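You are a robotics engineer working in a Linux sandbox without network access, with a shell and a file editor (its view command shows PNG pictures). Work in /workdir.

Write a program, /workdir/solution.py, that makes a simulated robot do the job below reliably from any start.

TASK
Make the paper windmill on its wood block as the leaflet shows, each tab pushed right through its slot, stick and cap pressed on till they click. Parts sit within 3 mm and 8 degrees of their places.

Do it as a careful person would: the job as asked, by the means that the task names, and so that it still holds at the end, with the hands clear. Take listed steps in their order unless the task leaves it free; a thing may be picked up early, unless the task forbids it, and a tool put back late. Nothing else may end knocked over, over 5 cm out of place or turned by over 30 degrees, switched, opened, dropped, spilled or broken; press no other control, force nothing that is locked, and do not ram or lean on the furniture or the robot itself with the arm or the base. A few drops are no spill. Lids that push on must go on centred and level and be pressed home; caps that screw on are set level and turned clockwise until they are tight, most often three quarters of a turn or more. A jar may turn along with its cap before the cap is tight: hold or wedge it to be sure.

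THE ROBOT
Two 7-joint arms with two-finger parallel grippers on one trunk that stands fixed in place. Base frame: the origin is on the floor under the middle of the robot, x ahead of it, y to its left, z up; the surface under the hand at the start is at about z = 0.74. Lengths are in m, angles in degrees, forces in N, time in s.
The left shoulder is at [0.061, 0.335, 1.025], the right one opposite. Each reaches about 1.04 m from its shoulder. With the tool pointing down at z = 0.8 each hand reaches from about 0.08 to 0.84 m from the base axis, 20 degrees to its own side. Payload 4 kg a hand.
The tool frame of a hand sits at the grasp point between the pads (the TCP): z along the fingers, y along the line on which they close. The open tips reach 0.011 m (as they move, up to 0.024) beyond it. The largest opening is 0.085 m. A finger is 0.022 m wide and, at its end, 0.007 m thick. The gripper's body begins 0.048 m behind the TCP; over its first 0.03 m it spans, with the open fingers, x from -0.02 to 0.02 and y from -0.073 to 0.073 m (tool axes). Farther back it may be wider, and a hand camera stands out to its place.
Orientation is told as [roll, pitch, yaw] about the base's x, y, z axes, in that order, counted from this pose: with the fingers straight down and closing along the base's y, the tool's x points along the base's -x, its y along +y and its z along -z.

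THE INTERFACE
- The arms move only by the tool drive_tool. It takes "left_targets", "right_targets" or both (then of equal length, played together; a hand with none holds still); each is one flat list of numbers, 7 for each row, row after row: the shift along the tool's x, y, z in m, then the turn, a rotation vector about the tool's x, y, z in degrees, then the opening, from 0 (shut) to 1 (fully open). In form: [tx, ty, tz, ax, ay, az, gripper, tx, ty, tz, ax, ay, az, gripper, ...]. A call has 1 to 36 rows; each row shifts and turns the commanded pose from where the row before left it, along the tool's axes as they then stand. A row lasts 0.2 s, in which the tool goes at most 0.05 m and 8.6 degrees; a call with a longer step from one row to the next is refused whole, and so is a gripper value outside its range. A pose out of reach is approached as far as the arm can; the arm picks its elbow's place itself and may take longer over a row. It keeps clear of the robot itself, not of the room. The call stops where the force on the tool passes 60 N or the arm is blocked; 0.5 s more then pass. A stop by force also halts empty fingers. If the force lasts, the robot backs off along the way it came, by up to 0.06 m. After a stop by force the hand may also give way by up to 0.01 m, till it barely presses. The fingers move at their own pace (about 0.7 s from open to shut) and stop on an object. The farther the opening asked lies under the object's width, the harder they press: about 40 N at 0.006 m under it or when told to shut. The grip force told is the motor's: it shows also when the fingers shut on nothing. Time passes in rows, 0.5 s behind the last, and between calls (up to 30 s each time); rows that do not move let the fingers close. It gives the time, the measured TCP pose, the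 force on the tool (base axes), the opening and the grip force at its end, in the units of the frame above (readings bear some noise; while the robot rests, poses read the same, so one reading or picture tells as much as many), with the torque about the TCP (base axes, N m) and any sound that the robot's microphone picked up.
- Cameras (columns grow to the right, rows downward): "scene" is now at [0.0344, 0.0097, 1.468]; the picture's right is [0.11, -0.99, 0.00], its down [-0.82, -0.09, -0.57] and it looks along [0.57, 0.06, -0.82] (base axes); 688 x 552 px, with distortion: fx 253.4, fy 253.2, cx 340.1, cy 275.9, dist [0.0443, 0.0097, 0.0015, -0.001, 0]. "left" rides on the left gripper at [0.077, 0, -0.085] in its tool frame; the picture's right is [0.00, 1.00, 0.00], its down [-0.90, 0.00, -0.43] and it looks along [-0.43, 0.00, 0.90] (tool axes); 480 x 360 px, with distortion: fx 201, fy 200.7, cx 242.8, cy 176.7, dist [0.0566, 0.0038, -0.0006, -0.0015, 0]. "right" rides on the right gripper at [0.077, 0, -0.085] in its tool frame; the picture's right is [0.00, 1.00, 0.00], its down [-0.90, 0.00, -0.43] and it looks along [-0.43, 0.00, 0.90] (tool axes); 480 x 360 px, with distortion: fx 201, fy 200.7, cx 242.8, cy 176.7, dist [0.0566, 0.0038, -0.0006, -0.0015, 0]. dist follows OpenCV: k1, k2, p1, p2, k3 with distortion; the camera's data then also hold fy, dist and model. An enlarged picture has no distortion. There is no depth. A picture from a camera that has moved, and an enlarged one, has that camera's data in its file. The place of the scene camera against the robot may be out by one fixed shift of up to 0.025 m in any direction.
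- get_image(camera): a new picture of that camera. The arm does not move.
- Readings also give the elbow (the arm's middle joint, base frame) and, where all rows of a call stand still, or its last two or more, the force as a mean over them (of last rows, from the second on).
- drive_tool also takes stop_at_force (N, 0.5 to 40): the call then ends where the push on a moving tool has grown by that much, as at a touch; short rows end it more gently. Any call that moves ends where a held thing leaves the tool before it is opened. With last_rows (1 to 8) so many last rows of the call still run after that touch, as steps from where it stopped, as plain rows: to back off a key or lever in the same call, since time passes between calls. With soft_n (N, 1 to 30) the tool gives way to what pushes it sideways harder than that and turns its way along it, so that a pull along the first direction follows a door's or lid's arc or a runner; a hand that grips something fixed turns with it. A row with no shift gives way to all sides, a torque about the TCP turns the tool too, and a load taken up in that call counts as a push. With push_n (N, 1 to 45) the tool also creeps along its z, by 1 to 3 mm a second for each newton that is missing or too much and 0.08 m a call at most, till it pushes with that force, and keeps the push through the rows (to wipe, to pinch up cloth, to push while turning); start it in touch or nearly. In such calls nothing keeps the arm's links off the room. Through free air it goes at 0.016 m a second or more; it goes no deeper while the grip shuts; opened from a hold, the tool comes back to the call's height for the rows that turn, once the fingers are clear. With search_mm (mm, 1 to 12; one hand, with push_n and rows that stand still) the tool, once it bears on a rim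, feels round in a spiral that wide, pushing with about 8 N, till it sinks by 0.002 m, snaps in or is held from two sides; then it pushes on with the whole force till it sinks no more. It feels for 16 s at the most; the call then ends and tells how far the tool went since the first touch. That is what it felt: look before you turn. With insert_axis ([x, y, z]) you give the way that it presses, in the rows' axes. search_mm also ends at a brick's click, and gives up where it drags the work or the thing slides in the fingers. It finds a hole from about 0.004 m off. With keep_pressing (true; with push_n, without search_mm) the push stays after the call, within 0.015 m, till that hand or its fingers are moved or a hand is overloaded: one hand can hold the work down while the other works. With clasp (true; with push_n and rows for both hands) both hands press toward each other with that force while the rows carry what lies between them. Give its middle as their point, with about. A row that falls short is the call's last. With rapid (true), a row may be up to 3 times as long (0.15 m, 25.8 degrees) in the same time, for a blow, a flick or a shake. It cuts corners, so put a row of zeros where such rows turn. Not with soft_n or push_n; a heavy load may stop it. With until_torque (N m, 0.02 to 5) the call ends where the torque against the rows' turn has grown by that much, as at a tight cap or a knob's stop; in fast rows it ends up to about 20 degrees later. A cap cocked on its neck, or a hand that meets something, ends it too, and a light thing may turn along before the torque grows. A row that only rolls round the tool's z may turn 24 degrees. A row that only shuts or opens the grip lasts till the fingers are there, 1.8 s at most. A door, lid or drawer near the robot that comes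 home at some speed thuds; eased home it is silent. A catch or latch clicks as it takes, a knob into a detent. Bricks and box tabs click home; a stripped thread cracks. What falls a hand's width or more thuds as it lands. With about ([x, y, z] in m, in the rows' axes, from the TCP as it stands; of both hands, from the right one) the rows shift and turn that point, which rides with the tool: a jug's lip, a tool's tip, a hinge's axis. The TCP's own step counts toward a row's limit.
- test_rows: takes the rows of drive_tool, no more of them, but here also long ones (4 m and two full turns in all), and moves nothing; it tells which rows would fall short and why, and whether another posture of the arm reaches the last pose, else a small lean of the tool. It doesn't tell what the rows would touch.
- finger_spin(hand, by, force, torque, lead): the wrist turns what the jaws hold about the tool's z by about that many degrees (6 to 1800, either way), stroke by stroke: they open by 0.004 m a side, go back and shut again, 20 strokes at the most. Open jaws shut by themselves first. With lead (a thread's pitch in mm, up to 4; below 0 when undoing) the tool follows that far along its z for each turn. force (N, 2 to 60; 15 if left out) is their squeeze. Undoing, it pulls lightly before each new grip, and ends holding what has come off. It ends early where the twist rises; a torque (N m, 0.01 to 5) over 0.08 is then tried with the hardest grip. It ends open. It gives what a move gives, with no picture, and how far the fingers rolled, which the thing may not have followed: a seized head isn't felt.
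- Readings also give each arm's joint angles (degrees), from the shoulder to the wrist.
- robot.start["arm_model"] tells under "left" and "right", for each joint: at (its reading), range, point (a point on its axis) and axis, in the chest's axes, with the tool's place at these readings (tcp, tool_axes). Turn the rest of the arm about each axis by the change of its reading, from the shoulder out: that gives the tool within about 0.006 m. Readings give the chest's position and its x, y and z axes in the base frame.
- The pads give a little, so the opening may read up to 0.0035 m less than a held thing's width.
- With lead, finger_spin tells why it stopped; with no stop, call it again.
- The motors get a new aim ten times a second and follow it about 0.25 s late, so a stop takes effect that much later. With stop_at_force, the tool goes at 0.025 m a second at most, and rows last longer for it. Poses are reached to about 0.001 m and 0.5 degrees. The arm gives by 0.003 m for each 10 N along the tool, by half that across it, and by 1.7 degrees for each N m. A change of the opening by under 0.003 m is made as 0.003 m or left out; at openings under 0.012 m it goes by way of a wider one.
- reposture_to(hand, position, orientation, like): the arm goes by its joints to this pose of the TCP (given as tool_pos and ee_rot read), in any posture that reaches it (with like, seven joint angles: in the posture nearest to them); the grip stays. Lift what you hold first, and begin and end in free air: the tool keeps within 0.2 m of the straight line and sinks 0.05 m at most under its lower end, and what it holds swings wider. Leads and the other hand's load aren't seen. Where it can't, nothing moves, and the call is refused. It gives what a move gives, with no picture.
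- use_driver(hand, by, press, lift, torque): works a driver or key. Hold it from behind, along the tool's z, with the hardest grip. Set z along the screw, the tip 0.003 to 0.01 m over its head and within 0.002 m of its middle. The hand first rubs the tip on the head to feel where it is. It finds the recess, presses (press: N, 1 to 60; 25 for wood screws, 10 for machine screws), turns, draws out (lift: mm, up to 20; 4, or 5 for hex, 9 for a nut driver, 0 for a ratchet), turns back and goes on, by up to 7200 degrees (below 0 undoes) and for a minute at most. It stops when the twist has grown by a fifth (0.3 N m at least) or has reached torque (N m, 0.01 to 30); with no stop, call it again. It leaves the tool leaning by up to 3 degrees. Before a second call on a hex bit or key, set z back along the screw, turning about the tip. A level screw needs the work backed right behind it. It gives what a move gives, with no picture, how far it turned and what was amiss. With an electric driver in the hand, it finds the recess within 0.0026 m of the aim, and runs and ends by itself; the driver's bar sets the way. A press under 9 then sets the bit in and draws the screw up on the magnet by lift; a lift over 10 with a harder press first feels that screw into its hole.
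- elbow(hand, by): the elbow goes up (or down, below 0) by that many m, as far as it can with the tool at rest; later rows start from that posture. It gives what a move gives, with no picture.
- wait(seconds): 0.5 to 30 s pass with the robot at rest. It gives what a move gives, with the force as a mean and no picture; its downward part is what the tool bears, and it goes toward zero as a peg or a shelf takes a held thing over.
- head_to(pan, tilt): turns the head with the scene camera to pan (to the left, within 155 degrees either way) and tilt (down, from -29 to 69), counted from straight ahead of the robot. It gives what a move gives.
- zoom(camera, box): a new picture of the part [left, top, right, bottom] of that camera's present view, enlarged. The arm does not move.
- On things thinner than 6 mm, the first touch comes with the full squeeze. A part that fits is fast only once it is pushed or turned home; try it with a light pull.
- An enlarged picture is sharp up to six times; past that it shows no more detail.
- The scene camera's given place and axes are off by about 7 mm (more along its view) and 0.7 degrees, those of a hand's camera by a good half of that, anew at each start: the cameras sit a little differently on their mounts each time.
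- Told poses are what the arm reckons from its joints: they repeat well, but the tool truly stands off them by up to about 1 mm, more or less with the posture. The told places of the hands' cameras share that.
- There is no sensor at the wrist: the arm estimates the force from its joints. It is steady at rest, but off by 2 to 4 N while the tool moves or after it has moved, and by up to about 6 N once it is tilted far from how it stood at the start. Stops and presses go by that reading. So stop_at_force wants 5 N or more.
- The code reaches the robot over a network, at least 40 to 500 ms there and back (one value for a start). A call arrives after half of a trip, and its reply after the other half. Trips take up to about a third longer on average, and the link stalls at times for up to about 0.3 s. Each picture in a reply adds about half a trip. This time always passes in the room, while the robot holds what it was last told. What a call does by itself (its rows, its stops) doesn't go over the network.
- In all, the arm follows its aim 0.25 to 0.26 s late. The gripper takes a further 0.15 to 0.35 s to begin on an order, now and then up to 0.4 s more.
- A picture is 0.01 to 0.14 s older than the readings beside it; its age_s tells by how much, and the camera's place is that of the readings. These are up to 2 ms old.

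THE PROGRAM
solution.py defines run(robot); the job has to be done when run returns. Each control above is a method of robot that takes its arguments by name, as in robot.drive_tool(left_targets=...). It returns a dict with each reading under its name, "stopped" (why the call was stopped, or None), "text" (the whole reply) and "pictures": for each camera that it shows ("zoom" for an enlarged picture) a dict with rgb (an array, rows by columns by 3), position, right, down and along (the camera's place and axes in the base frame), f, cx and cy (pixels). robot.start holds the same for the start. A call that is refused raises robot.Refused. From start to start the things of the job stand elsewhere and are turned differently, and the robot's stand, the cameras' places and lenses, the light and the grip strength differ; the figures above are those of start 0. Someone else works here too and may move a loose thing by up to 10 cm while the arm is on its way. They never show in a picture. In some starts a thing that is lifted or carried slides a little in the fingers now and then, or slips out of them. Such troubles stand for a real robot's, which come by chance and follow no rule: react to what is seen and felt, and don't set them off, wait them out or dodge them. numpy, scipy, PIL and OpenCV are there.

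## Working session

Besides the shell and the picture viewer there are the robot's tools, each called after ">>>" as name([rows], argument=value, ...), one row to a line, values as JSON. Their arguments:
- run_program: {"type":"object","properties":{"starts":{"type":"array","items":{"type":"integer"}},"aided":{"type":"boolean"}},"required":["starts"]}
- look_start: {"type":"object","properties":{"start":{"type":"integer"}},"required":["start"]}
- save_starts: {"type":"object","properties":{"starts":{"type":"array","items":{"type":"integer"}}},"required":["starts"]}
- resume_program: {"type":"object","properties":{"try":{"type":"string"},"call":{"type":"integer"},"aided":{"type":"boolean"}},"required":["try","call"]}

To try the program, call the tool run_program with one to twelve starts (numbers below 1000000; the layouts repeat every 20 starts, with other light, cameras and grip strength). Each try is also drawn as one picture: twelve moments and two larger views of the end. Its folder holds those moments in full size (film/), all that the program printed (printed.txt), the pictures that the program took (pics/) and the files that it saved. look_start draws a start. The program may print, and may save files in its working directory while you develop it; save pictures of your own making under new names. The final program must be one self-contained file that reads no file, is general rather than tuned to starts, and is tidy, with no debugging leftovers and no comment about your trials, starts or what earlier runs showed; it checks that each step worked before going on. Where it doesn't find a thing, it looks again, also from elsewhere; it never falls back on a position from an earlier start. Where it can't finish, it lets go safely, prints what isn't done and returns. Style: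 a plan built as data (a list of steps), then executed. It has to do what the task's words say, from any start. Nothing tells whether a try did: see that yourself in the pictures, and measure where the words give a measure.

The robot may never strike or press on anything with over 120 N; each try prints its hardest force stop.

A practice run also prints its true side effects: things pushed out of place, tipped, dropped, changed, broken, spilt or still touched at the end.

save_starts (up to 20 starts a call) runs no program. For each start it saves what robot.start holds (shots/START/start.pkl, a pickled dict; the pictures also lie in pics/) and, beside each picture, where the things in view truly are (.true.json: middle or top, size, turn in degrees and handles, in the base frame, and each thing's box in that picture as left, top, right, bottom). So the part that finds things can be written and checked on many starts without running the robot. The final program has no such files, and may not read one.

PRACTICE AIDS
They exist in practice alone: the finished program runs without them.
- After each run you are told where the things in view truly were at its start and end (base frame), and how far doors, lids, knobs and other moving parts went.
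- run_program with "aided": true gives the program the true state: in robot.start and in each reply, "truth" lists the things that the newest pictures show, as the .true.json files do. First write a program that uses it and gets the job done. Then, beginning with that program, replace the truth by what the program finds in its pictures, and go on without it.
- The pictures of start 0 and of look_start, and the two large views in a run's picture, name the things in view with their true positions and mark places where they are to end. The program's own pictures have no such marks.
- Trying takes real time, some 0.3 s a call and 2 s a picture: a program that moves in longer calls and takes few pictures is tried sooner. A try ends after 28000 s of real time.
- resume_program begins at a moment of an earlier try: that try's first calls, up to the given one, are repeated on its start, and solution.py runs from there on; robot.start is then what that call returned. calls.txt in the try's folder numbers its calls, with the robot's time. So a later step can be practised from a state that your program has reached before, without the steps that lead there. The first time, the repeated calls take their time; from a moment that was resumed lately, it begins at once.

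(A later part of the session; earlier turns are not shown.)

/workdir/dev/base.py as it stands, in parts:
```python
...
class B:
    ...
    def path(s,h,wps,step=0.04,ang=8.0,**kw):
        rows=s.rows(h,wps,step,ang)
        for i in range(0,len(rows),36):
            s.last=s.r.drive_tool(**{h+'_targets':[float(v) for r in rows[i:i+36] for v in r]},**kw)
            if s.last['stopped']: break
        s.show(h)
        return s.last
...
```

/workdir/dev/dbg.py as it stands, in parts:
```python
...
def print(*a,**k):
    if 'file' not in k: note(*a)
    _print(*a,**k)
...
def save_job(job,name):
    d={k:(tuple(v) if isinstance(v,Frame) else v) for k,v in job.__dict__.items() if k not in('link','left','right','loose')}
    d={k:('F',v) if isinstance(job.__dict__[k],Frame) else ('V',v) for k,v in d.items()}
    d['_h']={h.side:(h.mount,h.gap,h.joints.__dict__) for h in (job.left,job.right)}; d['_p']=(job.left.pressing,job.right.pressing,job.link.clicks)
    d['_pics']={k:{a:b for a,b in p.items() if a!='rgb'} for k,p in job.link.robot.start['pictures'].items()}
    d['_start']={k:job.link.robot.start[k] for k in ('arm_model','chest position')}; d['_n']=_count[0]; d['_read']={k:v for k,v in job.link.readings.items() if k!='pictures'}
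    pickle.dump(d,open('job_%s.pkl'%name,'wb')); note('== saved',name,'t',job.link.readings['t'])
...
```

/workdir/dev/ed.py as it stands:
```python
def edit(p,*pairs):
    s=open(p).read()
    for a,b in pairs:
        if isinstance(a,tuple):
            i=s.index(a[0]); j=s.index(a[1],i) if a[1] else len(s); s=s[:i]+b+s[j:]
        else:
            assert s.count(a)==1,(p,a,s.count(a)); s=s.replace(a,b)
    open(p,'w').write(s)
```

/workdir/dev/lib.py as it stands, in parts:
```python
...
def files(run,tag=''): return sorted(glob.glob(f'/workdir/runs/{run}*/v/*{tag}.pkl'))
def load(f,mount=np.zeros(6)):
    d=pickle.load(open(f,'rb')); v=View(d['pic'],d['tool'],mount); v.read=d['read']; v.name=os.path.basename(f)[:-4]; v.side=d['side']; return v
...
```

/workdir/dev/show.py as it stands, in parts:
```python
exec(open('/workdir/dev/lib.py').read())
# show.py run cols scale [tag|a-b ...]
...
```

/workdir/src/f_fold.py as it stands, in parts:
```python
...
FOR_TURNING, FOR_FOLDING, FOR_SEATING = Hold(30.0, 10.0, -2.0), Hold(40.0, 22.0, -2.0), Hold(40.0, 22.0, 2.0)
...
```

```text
truly, at the end (base frame, m): hub bead middle [0.577, -0.075, 0.798], turned 164.0 degrees; hub bead middle [0.434, 0.366, 0.757], turned -60.0 degrees; windmill card middle [0.577, -0.076, 0.805], turned -69.0 degrees; pinned stick middle [0.576, -0.137, 0.809], turned -91.0 degrees; pin cap middle [0.669, 0.388, 0.76], turned -56.0 degrees; windmill card first tip middle [0.612, -0.101, 0.825], turned to 147.1 degrees (shut 149.0, open 0.0); windmill card first vane middle [0.632, -0.104, 0.821], turned to 83.5 degrees (shut 80.0, open 0.0); windmill card third vane middle [0.517, -0.034, 0.806], turned to -0.1 degrees (shut 80.0, open 0.0); windmill card second vane middle [0.619, -0.016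, 0.805], turned to -0.0 degrees (shut 80.0, open 0.0); windmill card fourth vane middle [0.535, -0.136, 0.805], turned to 0.3 degrees (shut 80.0, open 0.0); windmill card third tip middle [0.52, 0.008, 0.806], turned to -0.0 degrees (shut 149.0, open 0.0); windmill card second tip middle [0.662, -0.019, 0.805], turned to -0.0 degrees (shut 149.0, open 0.0); windmill card fourth tip middle [0.493, -0.133, 0.805], turned to -0.5 degrees (shut 149.0, open 0.0); paper windmill board middle [0.575, 0.045, 0.765], turned -90.0 degrees; bamboo handle middle [0.575, -0.248, 0.791], turned -90.0 degrees; paper windmill leaflet middle [0.942, 0.025, 0.873], turned -81.0 degrees
truly, parts that move: windmill card third tip turns from 149 (shut) to 0 (open) degrees: -0 at the start, -0 to -0 on the way, -0 at the end; windmill card second vane turns from 80 (shut) to 0 (open) degrees: -0 at the start, -0 to -0 on the way, -0 at the end; windmill card second tip turns from 149 (shut) to 0 (open) degrees: -0 at the start, -0 to -0 on the way, -0 at the end; windmill card fourth tip turns from 149 (shut) to 0 (open) degrees: -0 at the start, -0.5 to -0 on the way, -0.5 at the end; windmill card third vane turns from 80 (shut) to 0 (open) degrees: -0 at the start, -0.1 to -0 on the way, -0.1 at the end; windmill card fourth vane turns from 80 (shut) to 0 (open) degrees: -0 at the start, -0 to 0.4 on the way, 0.3 at the end; windmill card first vane turns from 80 (shut) to 0 (open) degrees: -0 at the start, -0 to 91.2 on the way, 83.5 at the end; windmill card first tip turns from 149 (shut) to 0 (open) degrees: -0 at the start, -0 to 154.7 on the way, 147.1 at the end
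Traceback (most recent call last):
  File "solution.py", line 1767, in run
    save_job(job,'s%d'%i)
    ~~~~~~~~^^^^^^^^^^^^^
  File "solution.py", line 1743, in save_job
    pickle.dump(d,open('job_%s.pkl'%name,'wb')); note('== saved',name,'t',job.link.readings['t'])
    ~~~~~~~~~~~^^^^^^^^^^^^^^^^^^^^^^^^^^^^^^^^
_pickle.PicklingError: Can't pickle <class '<run_path>.Hold'>: import of module '<run_path>' failed

start 72: the program crashed; ended at 279 s after 145 calls; force stops 0; side effects: pw wheel is still touched; picture: runs/041_start72/film.png
truly, at the start (base frame, m): hub bead middle [0.308, 0.256, 0.757], turned -107.0 degrees; hub bead middle [0.345, 0.234, 0.757], turned 33.0 degrees; windmill card middle [0.425, 0.015, 0.776], turned -45.0 degrees; pinned stick middle [0.427, 0.18, 0.781], turned 0.0 degrees; pin cap middle [0.511, 0.307, 0.76], turned -40.0 degrees; windmill card fourth vane middle [0.411, -0.057, 0.776], turned to -0.0 degrees (shut 80.0, open 0.0); windmill card fourth tip middle [0.371, -0.071, 0.776], turned to -0.0 degrees (shut 149.0, open 0.0); windmill card first tip middle [0.511, -0.039, 0.776], turned to -0.0 degrees (shut 149.0, open 0.0); windmill card first vane middle [0.497, 0.001, 0.776], turned to -0.0 degrees (shut 80.0, open 0.0); paper windmill board middle [0.425, -0.105, 0.765], turned -90.0 degrees; windmill card third vane middle [0.353, 0.029, 0.776], turned to -0.0 degrees (shut 80.0, open 0.0); windmill card second vane middle [0.439, 0.087, 0.776], turned to -0.0 degrees (shut 80.0, open 0.0); windmill card third tip middle [0.339, 0.069, 0.776], turned to -0.0 degrees (shut 149.0, open 0.0); windmill card second tip middle [0.479, 0.102, 0.776], turned to -0.0 degrees (shut 149.0, open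 0.0); bamboo handle middle [0.425, -0.398, 0.791], turned -90.0 degrees; paper windmill leaflet middle [0.791, -0.148, 0.873], turned -71.0 degrees
truly, at the end (base frame, m): hub bead middle [0.308, 0.256, 0.757], turned -107.0 degrees; hub bead middle [0.426, -0.226, 0.798], turned -154.0 degrees; windmill card middle [0.426, -0.226, 0.805], turned -67.0 degrees; pinned stick middle [0.426, -0.287, 0.809], turned -90.0 degrees; pin cap middle [0.511, 0.307, 0.76], turned -40.0 degrees; windmill card first tip middle [0.461, -0.25, 0.825], turned to 146.2 degrees (shut 149.0, open 0.0); windmill card first vane middle [0.482, -0.253, 0.821], turned to 84.6 degrees (shut 80.0, open 0.0); windmill card third vane middle [0.365, -0.186, 0.806], turned to -0.1 degrees (shut 80.0, open 0.0); windmill card second vane middle [0.467, -0.165, 0.805], turned to -0.1 degrees (shut 80.0, open 0.0); windmill card fourth vane middle [0.386, -0.287, 0.805], turned to -0.0 degrees (shut 80.0, open 0.0); windmill card third tip middle [0.367, -0.143, 0.806], turned to -0.0 degrees (shut 149.0, open 0.0); windmill card second tip middle [0.509, -0.167, 0.805], turned to -0.0 degrees (shut 149.0, open 0.0); windmill card fourth tip middle [0.343, -0.286, 0.805], turned to 0.5 degrees (shut 149.0, open 0.0); paper windmill board middle [0.425, -0.105, 0.765], turned -90.0 degrees; bamboo handle middle [0.425, -0.399, 0.791], turned -90.0 degrees; paper windmill leaflet middle [0.791, -0.148, 0.873], turned -71.0 degrees
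truly, parts that move: windmill card fourth vane turns from 80 (shut) to 0 (open) degrees: -0 at the start, -0 to 1 on the way, -0 at the end; windmill card fourth tip turns from 149 (shut) to 0 (open) degrees: -0 at the start, -0 to 0.6 on the way, 0.5 at the end; windmill card first tip turns from 149 (shut) to 0 (open) degrees: -0 at the start, -0 to 155 on the way, 146.2 at the end; windmill card first vane turns from 80 (shut) to 0 (open) degrees: -0 at the start, -0.1 to 92.7 on the way, 84.6 at the end; windmill card third vane turns from 80 (shut) to 0 (open) degrees: -0 at the start, -0.1 to -0 on the way, -0.1 at the end; windmill card second vane turns from 80 (shut) to 0 (open) degrees: -0 at the start, -0.1 to -0 on the way, -0.1 at the end; windmill card third tip turns from 149 (shut) to 0 (open) degrees: -0 at the start, -0 to -0 on the way, -0 at the end; windmill card second tip turns from 149 (shut) to 0 (open) degrees: -0 at the start, -0 to -0 on the way, -0 at the end
Traceback (most recent call last):
  File "solution.py", line 1767, in run
    save_job(job,'s%d'%i)
    ~~~~~~~~^^^^^^^^^^^^^
  File "solution.py", line 1743, in save_job
    pickle.dump(d,open('job_%s.pkl'%name,'wb')); note('== saved',name,'t',job.link.readings['t'])
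    ~~~~~~~~~~~^^^^^^^^^^^^^^^^^^^^^^^^^^^^^^^^
_pickle.PicklingError: Can't pickle <class '<run_path>.Hold'>: import of module '<run_path>' failed

start 74: the program crashed; ended at 312 s after 140 calls; force stops 0; side effects: pw wheel is still touched; picture: runs/041_start74/film.png
truly, at the start (base frame, m): hub bead middle [0.448, 0.195, 0.757], turned 137.0 degrees; hub bead middle [0.383, 0.334, 0.757], turned 121.0 degrees; windmill card middle [0.425, 0.065, 0.776], turned -45.0 degrees; pinned stick middle [0.427, 0.23, 0.781], turned 0.0 degrees; pin cap middle [0.584, 0.35, 0.76], turned -151.0 degrees; windmill card fourth tip middle [0.371, -0.021, 0.776], turned to -0.0 degrees (shut 149.0, open 0.0); windmill card fourth vane middle [0.411, -0.007, 0.776], turned to -0.0 degrees (shut 80.0, open 0.0); windmill card third vane middle [0.353, 0.079, 0.776], turned to -0.0 degrees (shut 80.0, open 0.0); paper windmill board middle [0.425, -0.055, 0.765], turned -90.0 degrees; windmill card first tip middle [0.511, 0.011, 0.776], turned to -0.0 degrees (shut 149.0, open 0.0); windmill card first vane middle [0.497, 0.051, 0.776], turned to -0.0 degrees (shut 80.0, open 0.0); windmill card third tip middle [0.339, 0.119, 0.776], turned to -0.0 degrees (shut 149.0, open 0.0); windmill card second vane middle [0.439, 0.137, 0.776], turned to -0.0 degrees (shut 80.0, open 0.0); windmill card second tip middle [0.479, 0.152, 0.776], turned to -0.0 degrees (shut 149.0, open 0.0); bamboo handle middle [0.425, -0.348, 0.791], turned -90.0 degrees; paper windmill leaflet middle [0.762, -0.121, 0.873], turned -103.0 degrees
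truly, at the end (base frame, m): hub bead middle [0.448, 0.195, 0.757], turned 137.0 degrees; hub bead middle [0.427, -0.176, 0.798], turned -92.0 degrees; windmill card middle [0.428, -0.176, 0.805], turned -66.0 degrees; pinned stick middle [0.426, -0.237, 0.809], turned -91.0 degrees; pin cap middle [0.584, 0.35, 0.76], turned -151.0 degrees; windmill card first tip middle [0.463, -0.2, 0.825], turned to 147.0 degrees (shut 149.0, open 0.0); windmill card first vane middle [0.483, -0.202, 0.821], turned to 83.6 degrees (shut 80.0, open 0.0); windmill card third vane middle [0.366, -0.137, 0.806], turned to -0.1 degrees (shut 80.0, open 0.0); windmill card second vane middle [0.467, -0.114, 0.806], turned to -0.0 degrees (shut 80.0, open 0.0); windmill card fourth vane middle [0.388, -0.238, 0.805], turned to 0.5 degrees (shut 80.0, open 0.0); windmill card third tip middle [0.367, -0.094, 0.807], turned to -0.0 degrees (shut 149.0, open 0.0); windmill card second tip middle [0.51, -0.115, 0.805], turned to -0.0 degrees (shut 149.0, open 0.0); windmill card fourth tip middle [0.346, -0.237, 0.805], turned to 0.0 degrees (shut 149.0, open 0.0); paper windmill board middle [0.425, -0.055, 0.765], turned -90.0 degrees; bamboo handle middle [0.425, -0.349, 0.791], turned -90.0 degrees; paper windmill leaflet middle [0.762, -0.121, 0.873], turned -103.0 degrees
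truly, parts that move: windmill card fourth tip turns from 149 (shut) to 0 (open) degrees: -0 at the start, -0 to -0 on the way, 0 at the end; windmill card fourth vane turns from 80 (shut) to 0 (open) degrees: -0 at the start, -0 to 0.6 on the way, 0.5 at the end; windmill card third vane turns from 80 (shut) to 0 (open) degrees: -0 at the start, -0.1 to -0 on the way, -0.1 at the end; windmill card first tip turns from 149 (shut) to 0 (open) degrees: -0 at the start, -0 to 155 on the way, 147 at the end; windmill card first vane turns from 80 (shut) to 0 (open) degrees: -0 at the start, -0 to 93.4 on the way, 83.6 at the end; windmill card third tip turns from 149 (shut) to 0 (open) degrees: -0 at the start, -0 to -0 on the way, -0 at the end; windmill card second vane turns from 80 (shut) to 0 (open) degrees: -0 at the start, -0 to -0 on the way, -0 at the end; windmill card second tip turns from 149 (shut) to 0 (open) degrees: -0 at the start, -0 to -0 on the way, -0 at the end
Traceback (most recent call last):
  File "solution.py", line 1767, in run
    save_job(job,'s%d'%i)
    ~~~~~~~~^^^^^^^^^^^^^
  File "solution.py", line 1743, in save_job
    pickle.dump(d,open('job_%s.pkl'%name,'wb')); note('== saved',name,'t',job.link.readings['t'])
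    ~~~~~~~~~~~^^^^^^^^^^^^^^^^^^^^^^^^^^^^^^^^
_pickle.PicklingError: Can't pickle <class '<run_path>.Hold'>: import of module '<run_path>' failed

start 78: the program crashed; ended at 275 s after 148 calls; force stops 0; side effects: pw wheel is still touched; picture: runs/041_start78/film.png
truly, at the start (base frame, m): hub bead middle [0.422, 0.221, 0.757], turned -46.0 degrees; hub bead middle [0.485, 0.312, 0.757], turned -107.0 degrees; windmill card middle [0.475, 0.015, 0.776], turned -45.0 degrees; pinned stick middle [0.477, 0.18, 0.781], turned 0.0 degrees; pin cap middle [0.595, 0.215, 0.76], turned 158.0 degrees; windmill card fourth vane middle [0.461, -0.057, 0.776], turned to -0.0 degrees (shut 80.0, open 0.0); windmill card fourth tip middle [0.421, -0.071, 0.776], turned to -0.0 degrees (shut 149.0, open 0.0); windmill card third vane middle [0.403, 0.029, 0.776], turned to -0.0 degrees (shut 80.0, open 0.0); windmill card first tip middle [0.561, -0.039, 0.776], turned to -0.0 degrees (shut 149.0, open 0.0); windmill card second tip middle [0.529, 0.101, 0.776], turned to -0.0 degrees (shut 149.0, open 0.0); windmill card first vane middle [0.547, 0.001, 0.776], turned to -0.0 degrees (shut 80.0, open 0.0); windmill card second vane middle [0.489, 0.087, 0.776], turned to -0.0 degrees (shut 80.0, open 0.0); paper windmill board middle [0.475, -0.105, 0.765], turned -90.0 degrees; windmill card third tip middle [0.389, 0.069, 0.776], turned to -0.0 degrees (shut 149.0, open 0.0); paper windmill leaflet middle [0.801, -0.123, 0.873], turned -83.0 degrees; bamboo handle middle [0.475, -0.398, 0.791], turned -90.0 degrees
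truly, at the end (base frame, m): hub bead middle [0.477, -0.226, 0.798], turned 162.0 degrees; hub bead middle [0.485, 0.312, 0.757], turned -107.0 degrees; windmill card middle [0.477, -0.226, 0.805], turned -64.0 degrees; pinned stick middle [0.476, -0.287, 0.809], turned -91.0 degrees; pin cap middle [0.595, 0.215, 0.76], turned 158.0 degrees; windmill card first tip middle [0.513, -0.249, 0.825], turned to 146.2 degrees (shut 149.0, open 0.0); windmill card first vane middle [0.534, -0.25, 0.82], turned to 84.6 degrees (shut 80.0, open 0.0); windmill card third vane middle [0.414, -0.189, 0.808], turned to -0.0 degrees (shut 80.0, open 0.0); windmill card second vane middle [0.514, -0.163, 0.807], turned to -0.0 degrees (shut 80.0, open 0.0); windmill card fourth vane middle [0.44, -0.289, 0.804], turned to 0.2 degrees (shut 80.0, open 0.0); windmill card third tip middle [0.414, -0.146, 0.809], turned to -0.0 degrees (shut 149.0, open 0.0); windmill card second tip middle [0.557, -0.163, 0.806], turned to -0.0 degrees (shut 149.0, open 0.0); windmill card fourth tip middle [0.397, -0.29, 0.805], turned to -0.5 degrees (shut 149.0, open 0.0); paper windmill board middle [0.475, -0.105, 0.765], turned -90.0 degrees; bamboo handle middle [0.475, -0.399, 0.791], turned -90.0 degrees; paper windmill leaflet middle [0.801, -0.123, 0.873], turned -83.0 degrees
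truly, parts that move: windmill card fourth vane turns from 80 (shut) to 0 (open) degrees: -0 at the start, -0 to 0.3 on the way, 0.2 at the end; windmill card fourth tip turns from 149 (shut) to 0 (open) degrees: -0 at the start, -0.5 to -0 on the way, -0.5 at the end; windmill card third vane turns from 80 (shut) to 0 (open) degrees: -0 at the start, -0.1 to -0 on the way, -0 at the end; windmill card first tip turns from 149 (shut) to 0 (open) degrees: -0 at the start, -0 to 154.6 on the way, 146.2 at the end; windmill card second tip turns from 149 (shut) to 0 (open) degrees: -0 at the start, -0 to -0 on the way, -0 at the end; windmill card first vane turns from 80 (shut) to 0 (open) degrees: -0 at the start, -0 to 92 on the way, 84.6 at the end; windmill card second vane turns from 80 (shut) to 0 (open) degrees: -0 at the start, -0 to -0 on the way, -0 at the end; windmill card third tip turns from 149 (shut) to 0 (open) degrees: -0 at the start, -0 to -0 on the way, -0 at the end
Traceback (most recent call last):
  File "solution.py", line 1767, in run
    save_job(job,'s%d'%i)
    ~~~~~~~~^^^^^^^^^^^^^
  File "solution.py", line 1743, in save_job
    pickle.dump(d,open('job_%s.pkl'%name,'wb')); note('== saved',name,'t',job.link.readings['t'])
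    ~~~~~~~~~~~^^^^^^^^^^^^^^^^^^^^^^^^^^^^^^^^
_pickle.PicklingError: Can't pickle <class '<run_path>.Hold'>: import of module '<run_path>' failed

start 79: the program crashed; ended at 295 s after 141 calls; force stops 0; side effects: pw wheel is still touched; picture: runs/041_start79/film.png
truly, at the start (base frame, m): hub bead middle [0.614, 0.177, 0.757], turned 45.0 degrees; hub bead middle [0.613, 0.354, 0.757], turned -97.0 degrees; windmill card middle [0.475, 0.065, 0.776], turned -45.0 degrees; pinned stick middle [0.477, 0.23, 0.781], turned 0.0 degrees; pin cap middle [0.598, 0.292, 0.76], turned 45.0 degrees; windmill card fourth tip middle [0.421, -0.021, 0.776], turned to -0.0 degrees (shut 149.0, open 0.0); windmill card fourth vane middle [0.461, -0.007, 0.776], turned to -0.0 degrees (shut 80.0, open 0.0); windmill card third vane middle [0.403, 0.079, 0.776], turned to -0.0 degrees (shut 80.0, open 0.0); paper windmill board middle [0.475, -0.055, 0.765], turned -90.0 degrees; windmill card third tip middle [0.389, 0.119, 0.776], turned to -0.0 degrees (shut 149.0, open 0.0); windmill card first tip middle [0.561, 0.011, 0.776], turned to -0.0 degrees (shut 149.0, open 0.0); windmill card first vane middle [0.547, 0.051, 0.776], turned to -0.0 degrees (shut 80.0, open 0.0); windmill card second vane middle [0.489, 0.137, 0.776], turned to -0.0 degrees (shut 80.0, open 0.0); windmill card second tip middle [0.529, 0.152, 0.776], turned to -0.0 degrees (shut 149.0, open 0.0); bamboo handle middle [0.475, -0.348, 0.791], turned -90.0 degrees
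truly, at the end (base frame, m): hub bead middle [0.476, -0.175, 0.798], turned 70.0 degrees; hub bead middle [0.613, 0.354, 0.757], turned -97.0 degrees; windmill card middle [0.476, -0.176, 0.805], turned -67.0 degrees; pinned stick middle [0.476, -0.237, 0.809], turned -90.0 degrees; pin cap middle [0.598, 0.292, 0.76], turned 45.0 degrees; windmill card first tip middle [0.511, -0.2, 0.825], turned to 146.2 degrees (shut 149.0, open 0.0); windmill card first vane middle [0.531, -0.203, 0.821], turned to 84.6 degrees (shut 80.0, open 0.0); windmill card third vane middle [0.414, -0.137, 0.807], turned to -0.0 degrees (shut 80.0, open 0.0); windmill card second vane middle [0.515, -0.115, 0.807], turned to -0.1 degrees (shut 80.0, open 0.0); windmill card fourth vane middle [0.436, -0.238, 0.803], turned to 0.4 degrees (shut 80.0, open 0.0); windmill card third tip middle [0.415, -0.094, 0.809], turned to -0.0 degrees (shut 149.0, open 0.0); windmill card second tip middle [0.558, -0.116, 0.807], turned to -0.0 degrees (shut 149.0, open 0.0); windmill card fourth tip middle [0.393, -0.236, 0.804], turned to -0.4 degrees (shut 149.0, open 0.0); paper windmill board middle [0.475, -0.055, 0.765], turned -90.0 degrees; bamboo handle middle [0.475, -0.348, 0.791], turned -90.0 degrees; paper windmill leaflet middle [0.853, -0.151, 0.873], turned -96.0 degrees
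truly, parts that move: windmill card fourth tip turns from 149 (shut) to 0 (open) degrees: -0 at the start, -0.5 to -0 on the way, -0.4 at the end; windmill card fourth vane turns from 80 (shut) to 0 (open) degrees: -0 at the start, -0 to 0.5 on the way, 0.4 at the end; windmill card third vane turns from 80 (shut) to 0 (open) degrees: -0 at the start, -0 to -0 on the way, -0 at the end; windmill card third tip turns from 149 (shut) to 0 (open) degrees: -0 at the start, -0 to -0 on the way, -0 at the end; windmill card first tip turns from 149 (shut) to 0 (open) degrees: -0 at the start, -0 to 155 on the way, 146.2 at the end; windmill card first vane turns from 80 (shut) to 0 (open) degrees: -0 at the start, -0.1 to 90 on the way, 84.6 at the end; windmill card second vane turns from 80 (shut) to 0 (open) degrees: -0 at the start, -0.1 to -0 on the way, -0.1 at the end; windmill card second tip turns from 149 (shut) to 0 (open) degrees: -0 at the start, -0 to -0 on the way, -0 at the end
Traceback (most recent call last):
  File "solution.py", line 1767, in run
    save_job(job,'s%d'%i)
    ~~~~~~~~^^^^^^^^^^^^^
  File "solution.py", line 1743, in save_job
    pickle.dump(d,open('job_%s.pkl'%name,'wb')); note('== saved',name,'t',job.link.readings['t'])
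    ~~~~~~~~~~~^^^^^^^^^^^^^^^^^^^^^^^^^^^^^^^^
_pickle.PicklingError: Can't pickle <class '<run_path>.Hold'>: import of module '<run_path>' failed

start 80: the program crashed; ended at 264 s after 143 calls; force stops 0; side effects: pw wheel is still touched; picture: runs/041_start80/film.png
truly, at the start (base frame, m): hub bead middle [0.427, 0.305, 0.757], turned -91.0 degrees; hub bead middle [0.496, 0.381, 0.757], turned -14.0 degrees; windmill card middle [0.525, 0.165, 0.776], turned -45.0 degrees; pinned stick middle [0.527, 0.33, 0.781], turned 0.0 degrees; pin cap middle [0.691, 0.388, 0.76], turned 146.0 degrees; windmill card fourth tip middle [0.471, 0.079, 0.776], turned to -0.0 degrees (shut 149.0, open 0.0); windmill card fourth vane middle [0.511, 0.093, 0.776], turned to -0.0 degrees (shut 80.0, open 0.0); windmill card third vane middle [0.453, 0.179, 0.776], turned to -0.0 degrees (shut 80.0, open 0.0); paper windmill board middle [0.525, 0.045, 0.765], turned -90.0 degrees; windmill card third tip middle [0.439, 0.219, 0.776], turned to -0.0 degrees (shut 149.0, open 0.0); windmill card first tip middle [0.611, 0.111, 0.776], turned to -0.0 degrees (shut 149.0, open 0.0); windmill card first vane middle [0.597, 0.151, 0.776], turned to -0.0 degrees (shut 80.0, open 0.0); windmill card second vane middle [0.539, 0.237, 0.776], turned to -0.0 degrees (shut 80.0, open 0.0); bamboo handle middle [0.525, -0.248, 0.791], turned -90.0 degrees; windmill card second tip middle [0.579, 0.251, 0.776], turned to -0.0 degrees (shut 149.0, open 0.0)
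truly, at the end (base frame, m): hub bead middle [0.527, -0.076, 0.798], turned -51.0 degrees; hub bead middle [0.496, 0.381, 0.757], turned -14.0 degrees; windmill card middle [0.528, -0.076, 0.805], turned -66.0 degrees; pinned stick middle [0.526, -0.137, 0.809], turned -91.0 degrees; pin cap middle [0.691, 0.388, 0.76], turned 146.0 degrees; windmill card first tip middle [0.563, -0.099, 0.825], turned to 146.2 degrees (shut 149.0, open 0.0); windmill card first vane middle [0.584, -0.101, 0.821], turned to 84.6 degrees (shut 80.0, open 0.0); windmill card third vane middle [0.466, -0.037, 0.807], turned to -0.1 degrees (shut 80.0, open 0.0); windmill card second vane middle [0.566, -0.014, 0.807], turned to -0.0 degrees (shut 80.0, open 0.0); windmill card fourth vane middle [0.489, -0.138, 0.804], turned to -0.0 degrees (shut 80.0, open 0.0); windmill card third tip middle [0.466, 0.005, 0.808], turned to -0.0 degrees (shut 149.0, open 0.0); windmill card second tip middle [0.609, -0.014, 0.806], turned to -0.0 degrees (shut 149.0, open 0.0); windmill card fourth tip middle [0.446, -0.138, 0.804], turned to -0.2 degrees (shut 149.0, open 0.0); paper windmill board middle [0.525, 0.045, 0.765], turned -90.0 degrees; bamboo handle middle [0.525, -0.249, 0.791], turned -90.0 degrees; paper windmill leaflet middle [0.889, -0.054, 0.873], turned -104.0 degrees
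truly, parts that move: windmill card fourth tip turns from 149 (shut) to 0 (open) degrees: -0 at the start, -0.2 to -0 on the way, -0.2 at the end; windmill card fourth vane turns from 80 (shut) to 0 (open) degrees: -0 at the start, -0 to -0 on the way, -0 at the end; windmill card third vane turns from 80 (shut) to 0 (open) degrees: -0 at the start, -0.1 to -0 on the way, -0.1 at the end; windmill card third tip turns from 149 (shut) to 0 (open) degrees: -0 at the start, -0 to -0 on the way, -0 at the end; windmill card first tip turns from 149 (shut) to 0 (open) degrees: -0 at the start, -0 to 154.8 on the way, 146.2 at the end; windmill card first vane turns from 80 (shut) to 0 (open) degrees: -0 at the start, -0 to 91.2 on the way, 84.6 at the end; windmill card second vane turns from 80 (shut) to 0 (open) degrees: -0 at the start, -0 to -0 on the way, -0 at the end; windmill card second tip turns from 149 (shut) to 0 (open) degrees: -0 at the start, -0 to -0 on the way, -0 at the end
Traceback (most recent call last):
  File "solution.py", line 1767, in run
    save_job(job,'s%d'%i)
    ~~~~~~~~^^^^^^^^^^^^^
  File "solution.py", line 1743, in save_job
    pickle.dump(d,open('job_%s.pkl'%name,'wb')); note('== saved',name,'t',job.link.readings['t'])
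    ~~~~~~~~~~~^^^^^^^^^^^^^^^^^^^^^^^^^^^^^^^^
_pickle.PicklingError: Can't pickle <class '<run_path>.Hold'>: import of module '<run_path>' failed

start 81: the program crashed; ended at 303 s after 152 calls; force stops 0; side effects: pw wheel is still touched; picture: runs/041_start81/film.png
truly, at the start (base frame, m): hub bead middle [0.514, 0.374, 0.746], turned -136.0 degrees; hub bead middle [0.455, 0.278, 0.757], turned -153.0 degrees; windmill card middle [0.475, 0.065, 0.776], turned -45.0 degrees; pinned stick middle [0.477, 0.23, 0.781], turned 0.0 degrees; pin cap middle [0.605, 0.303, 0.76], turned -122.0 degrees; windmill card fourth tip middle [0.421, -0.021, 0.776], turned to -0.0 degrees (shut 149.0, open 0.0); windmill card fourth vane middle [0.461, -0.007, 0.776], turned to -0.0 degrees (shut 80.0, open 0.0); paper windmill board middle [0.475, -0.055, 0.765], turned -90.0 degrees; windmill card first tip middle [0.561, 0.011, 0.776], turned to -0.0 degrees (shut 149.0, open 0.0); windmill card first vane middle [0.547, 0.051, 0.776], turned to -0.0 degrees (shut 80.0, open 0.0); windmill card third vane middle [0.403, 0.079, 0.776], turned to -0.0 degrees (shut 80.0, open 0.0); windmill card second tip middle [0.529, 0.151, 0.776], turned to -0.0 degrees (shut 149.0, open 0.0); windmill card second vane middle [0.489, 0.137, 0.776], turned to -0.0 degrees (shut 80.0, open 0.0); windmill card third tip middle [0.389, 0.119, 0.776], turned to -0.0 degrees (shut 149.0, open 0.0); bamboo handle middle [0.475, -0.348, 0.791], turned -90.0 degrees
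truly, at the end (base frame, m): hub bead middle [0.477, -0.176, 0.798], turned 9.0 degrees; hub bead middle [0.453, 0.178, 0.757], turned -154.0 degrees; windmill card middle [0.477, -0.176, 0.805], turned -68.0 degrees; pinned stick middle [0.476, -0.238, 0.809], turned -91.0 degrees; pin cap middle [0.605, 0.303, 0.76], turned -122.0 degrees; windmill card first tip middle [0.511, -0.201, 0.825], turned to 146.2 degrees (shut 149.0, open 0.0); windmill card first vane middle [0.532, -0.204, 0.821], turned to 84.6 degrees (shut 80.0, open 0.0); windmill card third vane middle [0.416, -0.135, 0.806], turned to -0.0 degrees (shut 80.0, open 0.0); windmill card second vane middle [0.518, -0.116, 0.805], turned to -0.0 degrees (shut 80.0, open 0.0); windmill card fourth vane middle [0.435, -0.237, 0.805], turned to 0.7 degrees (shut 80.0, open 0.0); windmill card third tip middle [0.419, -0.093, 0.806], turned to -0.0 degrees (shut 149.0, open 0.0); windmill card second tip middle [0.561, -0.118, 0.805], turned to -0.0 degrees (shut 149.0, open 0.0); windmill card fourth tip middle [0.393, -0.234, 0.806], turned to -0.7 degrees (shut 149.0, open 0.0); paper windmill board middle [0.475, -0.055, 0.765], turned -90.0 degrees; bamboo handle middle [0.475, -0.349, 0.791], turned -90.0 degrees; paper windmill leaflet middle [0.853, -0.154, 0.873], turned -79.0 degrees
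truly, parts that move: windmill card fourth tip turns from 149 (shut) to 0 (open) degrees: -0 at the start, -0.7 to -0 on the way, -0.7 at the end; windmill card fourth vane turns from 80 (shut) to 0 (open) degrees: -0 at the start, -0 to 0.7 on the way, 0.7 at the end; windmill card first tip turns from 149 (shut) to 0 (open) degrees: -0 at the start, -0 to 154.9 on the way, 146.2 at the end; windmill card first vane turns from 80 (shut) to 0 (open) degrees: -0 at the start, -0.1 to 92.2 on the way, 84.6 at the end; windmill card third vane turns from 80 (shut) to 0 (open) degrees: -0 at the start, -0.1 to -0 on the way, -0 at the end; windmill card second tip turns from 149 (shut) to 0 (open) degrees: -0 at the start, -0 to -0 on the way, -0 at the end; windmill card second vane turns from 80 (shut) to 0 (open) degrees: -0 at the start, -0 to -0 on the way, -0 at the end; windmill card third tip turns from 149 (shut) to 0 (open) degrees: -0 at the start, -0 to -0 on the way, -0 at the end
   call 52 stopped in row 6 (left hand): the held thing left the tool; the commanded pose is now the 
Trying to put the first bead on the pin: the left hand was stopped on its way: stopped in row 6 (left hand): the held thing left the tool; the commanded pose is now the measured one.
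Traceback (most recent call last):
  File "solution.py", line 1767, in run
    save_job(job,'s%d'%i)
    ~~~~~~~~^^^^^^^^^^^^^
  File "solution.py", line 1743, in save_job
    pickle.dump(d,open('job_%s.pkl'%name,'wb')); note('== saved',name,'t',job.link.readings['t'])
    ~~~~~~~~~~~^^^^^^^^^^^^^^^^^^^^^^^^^^^^^^^^
_pickle.PicklingError: Can't pickle <class '<run_path>.Hold'>: import of module '<run_path>' failed
```

```bash
cd /workdir; python3 - <<'E'
import sys; sys.path.insert(0,'/workdir/dev')
from ed import edit
edit('/workdir/dev/dbg.py',("(tuple(v) if isinstance(v,Frame) else v)","(tuple(v) if isinstance(v,(Frame,Hold)) else v)"))
E
sed -n '/brace/,$p' runs/041_start69/notes.txt | cut -c1-200; grep -E "^1(2[0-9]|3[0-9]|4[0-9]) " runs/041_start69/log.txt | cut -c1-200;  for r in runs/041_*; do grep -h "clamp" $r/notes.txt | sed -n 2p | cut -c1-150; done
```

```text
#104 brace [ 30.5  28.5 -12.8 111.3 -67.3  14.1 -87.1] 0.12 [  20.65   30.73  -26.81  110.92  -44.65    8.11 -107.06] 0.16
#108 clamp [ 1.28  0.31 -0.75] [-3.6  2.4  9.8] 10.1 [  50.   47.    3.   86.  -36.   22. -128.] 0.25
#110 wheel [ 1.32 -0.45 -0.97 -0.66  0.16] 0.67
#110 to turn -17.3
#116 wheel [ 0.29  0.4  -0.78 -0.71 -9.42] 0.72
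#116 to turn 0.78
#119 clamp [ 1.47 -0.68 -1.04] [-4.3  7.1 23.1] 10.1 [  31.   50.  -24.   96.  -40.   -0. -111.] 0.19
#120 wheel [-0.64 -1.   -0.96 -1.   -0.08] 0.71
#120 creased 0.57 (60, 82)
#122 A 8.5 113.9 tilt 1 F 1.4 clicks 1 L [-1.6, 4.1, 20.7]
#124 B 94.3 56.8 tilt 2 F 1.7 clicks 1 L [-1.6, 3.9, 20.6]
#125 C- 45.9 56.8 tilt 0 F 3.1 clicks 1 L [-1.3, 3.4, 20.2]
#127 wheel [-0.07  0.07  0.01 -0.38  0.74] 0.63
#127 creased 1.0 (44, 58)
#129 C 46.0 141.0 tilt 0 F 1.6 clicks 1 L [-1.5, 3.9, 20.6]
#130 ((66, 157.5, 2 68.8 154.3 tilt 1 F 2.6 clicks 1 L [-1.8, 3.6, 21.0]
#131 ((69, 156, 20) 70.6 153.7 tilt 0 F 3.5 clicks 2 L [-2.1, 4.0, 20.8]
#135    call 135 stopped in row 7 (left hand): the force on the tool passed its limit at 60 N (the readings
#135 clamp [0.77 0.8  0.31] [-1.7  1.8  0.8] 7.6 [  32.   49.  -23.   95.  -41.    1. -111.] 0.19
#138 seat 39.0 80.1 150.0 tilt 3 F 12.5 clicks 2 L [-2.9, 1.1, 1.5]
#138    at [45.75 23.5  31.89] [7.87 2.36 9.4 ] [-2.9  1.1  1.5]
#141 wheel [-3.01  2.46  0.99  0.16  3.73] 0.61
#141 seen 80.0 80.1 149.9 tilt 1 F 2.3 clicks 2 L [-1.6, 1.1, 1.9]
#144 seat 37.0 84.8 146.1 tilt 2 F 13.6 clicks 2 L [-2.4, 1.7, 2.4]
#144    at [45.87 24.02 32.69] [10.5   2.29  8.4 ] [-2.4  1.7  2.4]
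#147 wheel [0.21 0.29 0.45 0.15 3.04] 0.58
#147 seen 85.0 84.6 146.2 tilt 1 F 1.1 clicks 2 L [-0.6, 0.3, 1.6]
121 s11 251.0 r 6 [ 528.8 -338.4  824.6] [-35.0, 0.0, -161.0] w 0.0605 F [-0.2, 0.9, 1.2] J [-17  51   2  82 -30  73  54] E [ 369 -432 1292] 
122 s11 255.6 r 19 [ 502.8 -264.8  874.3] [-34.9, 0.0, -161.0] w 0.0605 F [0.6, 1.2, -0.4] J [-12  42   0  91 -32  70  48] E [ 332 -392 1340] 
123 s11 258.7 r 11 [ 531.3 -279.9  831.6] [-34.9, -0.1, -160.9] w 0.0605 F [-0.6, 0.7, 1.8] J [-13  49   0  85 -31  70  49] E [ 367 -405 1303] 
124 s11 262.1 r 13 [ 517.2 -240.5  861.7] [-35.2, 0.2, -160.5] w 0.0605 F [1.5, -0.2, 0.8] J [ -9  44   0  89 -33  69  46] E [ 347 -380 1328] 
125 s11 264.6 r 8 [ 534.6 -292.4  904.5] [-35.1, 0.2, -161.0] w 0.0605 F [-0.6, 2.5, 1.7] J [-13  43   1  81 -30  79  45] E [ 338 -401 1333] 
126 s11 266.3 r 4 [ 490.  -304.2  913.1] [-29.7, -0.3, -160.0] w 0.0605 F [-0.3, 1.1, 0.5] J [-12  36   2  91 -26  74  46] E [ 298 -388 1367] 
128 s11 270.0 r 7 [ 527.  -329.8  860.2] [-35.3, 0.0, -160.2] w 0.0605 F [-0.6, 0.6, 2.2] J [-17  47   1  82 -29  76  51] E [ 354 -427 1310] 
129 s11 274.5 r 18 [ 512.1 -287.9  844.6] [-33.1, 0.0, -160.1] w 0.0145 F [-0.2, 1.3, 0.9] J [-12  45   2  89 -31  69  50] E [ 350 -398 1322] 
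130 s11 277.8 r 12 [ 505.6 -267.7  835.4] [-22.0, -0.1, -160.3] w 0.0147 F [1.1, -1.6, 1.8] J [ -3  40   4  96 -27  57  44] E [ 329 -349 1348] 
131 s11 278.9 r 2 [ 504.5 -266.6  836.1] [-19.6, 0.3, -160.0] w 0.0151 F [1.0, -1.5, 3.0] J [ -1  38   5  98 -26  55  42] E [ 322 -340 1354]  heard: click
132 s11 281.9 r 8 [ 511.9 -289.8  882.7] [-19.8, -0.1, -160.0] w 0.0336 F [0.6, 2.0, 0.5] J [ -3  36   6  93 -24  64  41] E [ 304 -348 1367] 
133 s11 284.6 l 8 [ 471.  -217.7  832.7] [-0.1, -40.1, -70.0] w 0.0076 F [0.7, -1.0, 1.5] J [  33   49  -22   95  -41    2 -112] E [ 327  164 1304] 
134 s11 285.8 l 2 [ 472.  -220.2  832.4] [-0.2, -39.9, -70.0] w 0.0076 F [-1.3, 2.6, 2.9] J [  34   49  -20   94  -41    3 -112] E [ 325  160 1304] 
135 s11 288.0 l 8 [ 472.9 -220.3  832.4] [0.3, -40.9, -70.3] w 0.0076 F [-1.7, 1.8, 0.8] J [  32   49  -23   95  -41    1 -111] E [ 333  167 1301] stopped in row 7 (left hand): the force on the tool p
136 s11 290.1 r 6 [ 524.5 -301.2  886.4] [-45.0, -0.1, -160.1] w 0.0 F [0.8, 2.1, 0.1] J [-19  49   0  78 -34  85  51] E [ 361 -437 1298] 
137 s11 291.7 r 4 [ 522.  -293.8  858.7] [-45.0, -0.2, -160.1] w 0.0 F [0.5, 1.7, 0.4] J [-18  52  -1  80 -34  81  53] E [ 371 -438 1287] 
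138 s11 295.5 r 15 [ 517.3 -277.9  855.9] [-44.6, 0.5, -160.5] w 0.0 F [4.9, -6.6, 9.4] J [-17  50  -2  84 -35  78  53] E [ 367 -431 1294] 
139 s11 297.7 r 7 [ 519.8 -291.6  886.3] [-45.5, -0.1, -159.9] w 0.0 F [-0.5, 1.8, 1.2] J [-18  49  -2  80 -34  84  51] E [ 360 -435 1301] 
140 s11 299.7 r 5 [ 489.8 -304.   914.5] [-30.0, 0.1, -159.7] w 0.0605 F [1.5, 1.4, 1.1] J [-13  35   2  91 -27  74  47] E [ 296 -389 1368] 
142 s11 303.2 r 4 [ 526.7 -295.7  884.9] [-44.9, -0.3, -156.6] w 0.0 F [-1.1, 1.8, 2.1] J [-17  51   0  76 -32  87  52] E [ 370 -430 1291] 
143 s11 304.8 r 4 [ 522.4 -287.8  858.9] [-44.9, -0.1, -156.2] w 0.0 F [1.3, 0.6, 0.3] J [-16  52  -1  78 -32  83  53] E [ 378 -430 1281] 
144 s11 308.7 r 15 [ 518.1 -272.4  856.7] [-44.6, 0.6, -156.5] w 0.0 F [6.3, -8.7, 8.4] J [-16  51  -2  81 -33  80  54] E [ 375 -424 1288] 
145 s11 311.0 r 7 [ 519.6 -284.9  884.8] [-45.3, -0.3, -156.4] w 0.0 F [-0.4, 1.5, 0.8] J [-17  50  -1  78 -32  85  52] E [ 367 -428 1295] 
146 s11 312.9 r 5 [ 486.5 -302.1  913.6] [-30.2, 0.1, -160.0] w 0.0609 F [0.1, 1.1, 0.2] J [-12  35   3  92 -27  74  47] E [ 295 -387 1369] 
#115 clamp [ 1.65 -0.72 -1.83] [-4.1  7.2 20.4] 9.6 [  62.   42.   30.  119. -116.   39.  -47.] 0.22
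#110 clamp [ 2.06 -0.32 -1.56] [-4.1  4.2 22.9] 9.6 [ 35.  50.   0.  86. -70.  24. -84.] 0.17
#114 clamp [ 0.59  0.11 -1.38] [-6.8  5.1 21.7] 9.7 [ 13.  49. -31. 101. -50.   4. -89.] 0.16
#119 clamp [ 1.47 -0.68 -1.04] [-4.3  7.1 23.1] 10.1 [  31.   50.  -24.   96.  -40.   -0. -111.] 0.19
#119 clamp [ 0.4  -0.02 -1.78] [-0.8  7.9 21.8] 9.6 [ 17.  61. -59. 102. 110.  29. 112.] 0.17
#113 clamp [ 2.55 -0.85 -2.26] [-2.7  3.1 22. ] 8.7 [  8.  50. -27.  97. -49.  12. -84.] 0.18
#121 clamp [ 2.41 -1.48 -1.97] [-1.7  6.  22.5] 7.9 [  70.   47.   30.  104. -109.   32.  -66.] 0.18
#117 clamp [ 1.97 -1.66 -1.74] [-3.5  3.9 22.1] 8.8 [  65.   44.   28.  111. -114.   34.  -56.] 0.19
#119 clamp [ 1.98 -0.72 -0.95] [-2.6  5.1 21.5] 8.0 [ 62.  48.  26.  97. -98.  31. -73.] 0.17
#112 clamp [ 1.32 -0.02 -2.61] [-3.   6.7 22.1] 8.1 [  21.   49.  -33.  104.  -38.   -5. -108.] 0.2
#113 clamp [ 1.46 -0.31 -1.38] [-3.   5.7 22. ] 9.6 [ 32.  43.   6. 107. -96.  30. -51.] 0.16
#128 clamp [ 2.12 -0.22 -1.44] [-5.4  7.8 21.7] 8.0 [  57.   45.   23.  105. -105.   32.  -60.] 0.18
```

```bash
cd /workdir; grep -E "^(4[5-9]|5[0-9]|6[0-9]) " runs/041_start81/log.txt | cut -c1-125,170-330; grep -E "^264 " runs/040_start53/log.txt | cut -c160-400; python3 - <<'E'
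exec(open('/workdir/dev/lib.py').read())
for run,a,b in (('041_start81',40,75),('040_start53',254,280)):
  for f in files(run):
    v=load(f)
    if a<=int(v.name[:3])<=b: print(v.name,[(t['centre'],t['tilt']) for t in v.read['truth'] if 'bead' in t['name']])
E
```

```text
45 s5 89.9 l 9 [453.2 275.4 819.6] [-0.1, 36.9, -105.0] w 0.0596 F [-1.7, 1.1, 0.8] J [  60   46   40  113   14   39 -115] E 
47 s5 92.3 l 3 [453.8 272.8 798.8] [0.0, 36.9, -105.0] w 0.0284 F [-1.6, 1.9, 0.5] J [  60   48   39  113   13   36 -116] E [
48 s5 94.0 l 5 [454.8 273.3 779.1] [0.0, 36.9, -105.0] w 0.0284 F [-2.7, 0.6, 1.4] J [  59   51   38  113   12   34 -116] E [
49 s5 95.1 l 2 [453.3 272.9 779.5] [0.4, 37.5, -104.7] w 0.0284 F [-2.0, 0.7, 1.8] J [  60   52   38  113   12   34 -117] E [
50 s5 96.9 l 1 [453.4 272.6 779.9] [-0.2, 37.3, -105.1] w 0.018 F [-2.0, 1.1, 1.2] J [  60   51   38  113   12   34 -117] E [
51 s5 98.2 l 3 [453.8 273.4 809.9] [-0.2, 37.3, -105.1] w 0.018 F [-1.6, -0.2, -0.9] J [  61   47   40  113   13   38 -115] E
52 s5 100.5 l 16 [455.9 203.9 903.3] [-8.9, 25.2, -131.1] w 0.0108 F [-1.3, 1.7, 0.1] J [ 58  31  32 105  14  53 -89] E [ 180e held thing left the tool; the commanded pose is now the measured one heard: thud
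53 s5 101.8 l 1 [455.9 203.9 903.3] [-8.9, 25.2, -131.1] w 0.028 F [-1.4, 1.7, 0.1] J [ 58  31  32 105  14  53 -89] E [ 180  
54 s5 103.7 l 6 [450.7 189.6 934.8] [-8.8, 25.2, -131.1] w 0.028 F [-2.5, 1.9, -1.2] J [ 60  28  32 102  14  59 -90] E [ 165 
55 s5 108.8 l 21 [ 476.9  314.9 1021.9] [0.1, 14.1, 90.1] w 0.0852 F [-2.2, -1.5, -0.8] J [ -7  17   2  92 -15  73 103] E [ 1
57 s5 114.9 l 16 [500.6 351.6 940.4] [-17.7, 10.0, -151.5] w 0.0692 F [-1.9, -0.5, 0.5] J [ 34  28  34  98   6  59 -36] E [ 2
58 s5 117.8 l 11 [512.5 369.5 807.9] [0.0, 37.1, -90.0] w 0.0612 F [-1.9, 1.2, 1.0] J [ 49  56  51 102  -6  44 -96] E [ 298  
60 s5 120.0 l 3 [514.5 368.9 791.7] [0.0, 37.0, -90.0] w 0.0284 F [-2.4, -0.3, 0.6] J [ 48  58  50 102  -7  42 -97] E [ 305  
61 s5 121.9 l 6 [514.9 368.4 770.1] [0.0, 37.0, -90.0] w 0.0284 F [-1.2, -0.1, 2.8] J [ 48  60  49 102  -8  40 -97] E [ 314  
62 s5 123.0 l 2 [514.7 369.3 770.2] [0.1, 37.0, -90.0] w 0.0284 F [-1.8, -0.4, 2.0] J [ 48  60  49 102  -8  40 -97] E [ 314  
63 s5 125.0 l 1 [514.7 369.3 770.2] [0.1, 37.0, -90.0] w 0.018 F [-1.7, -0.3, 1.9] J [ 48  60  49 102  -8  40 -97] E [ 314   
64 s5 126.2 l 3 [514.7 368.9 801.4] [0.1, 36.9, -90.0] w 0.018 F [-1.7, 0.0, 0.1] J [ 48  57  51 102  -7  43 -96] E [ 301   6
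65 s5 130.3 l 16 [492.7  66.3 905.4] [4.3, 4.0, 174.0] w 0.018 F [-1.7, 2.0, 0.4] J [ 37  31  11  93 -10  52 -16] E [ 236  20
66 s5 133.4 l 12 [ 475.9 -168.9  865.7] [-0.2, 36.9, 100.1] w 0.018 F [-0.2, 0.0, -1.4] J [ 22  45 -29  94 -13  16  54] E [ 3
67 s5 134.5 l 2 [ 474.6 -168.9  864.4] [-0.2, 36.8, 100.2] w 0.018 F [-0.1, -0.7, -1.6] J [ 22  46 -29  94 -13  16  54] E [ 3
69 s5 135.9 l 2 [ 474.9 -171.8  860. ] [-0.2, 36.8, 100.1] w 0.018 F [0.0, 1.2, -2.0] J [ 22  46 -28  94 -13  15  54] E [ 340
9 (left hand): the held thing left the tool; the commanded pose is now the measured one heard: thud
043_s5 [([0.514, 0.374, 0.746], 0), ([0.455, 0.278, 0.757], 0)]
046_s5 [([0.514, 0.374, 0.746], 0), ([0.455, 0.278, 0.757], 0)]
056_s5 [([0.514, 0.374, 0.746], 0), ([0.453, 0.178, 0.757], 180)]
059_s5 [([0.514, 0.374, 0.746], 0), ([0.453, 0.178, 0.757], 180)]
068_s5 [([0.476, -0.173, 0.84], 3), ([0.453, 0.178, 0.757], 180)]
074_s5 [([0.475, -0.175, 0.799], 0), ([0.453, 0.178, 0.757], 180)]
255_s18 [([0.454, 0.387, 0.757], 0), ([0.574, -0.125, 0.799], 0)]
258_s18 [([0.454, 0.387, 0.757], 0), ([0.574, -0.125, 0.799], 0)]
269_s18 [([0.461, 0.308, 0.757], 0), ([0.574, -0.125, 0.799], 0)]
272_s18 [([0.461, 0.308, 0.757], 0), ([0.574, -0.125, 0.799], 0)]
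```

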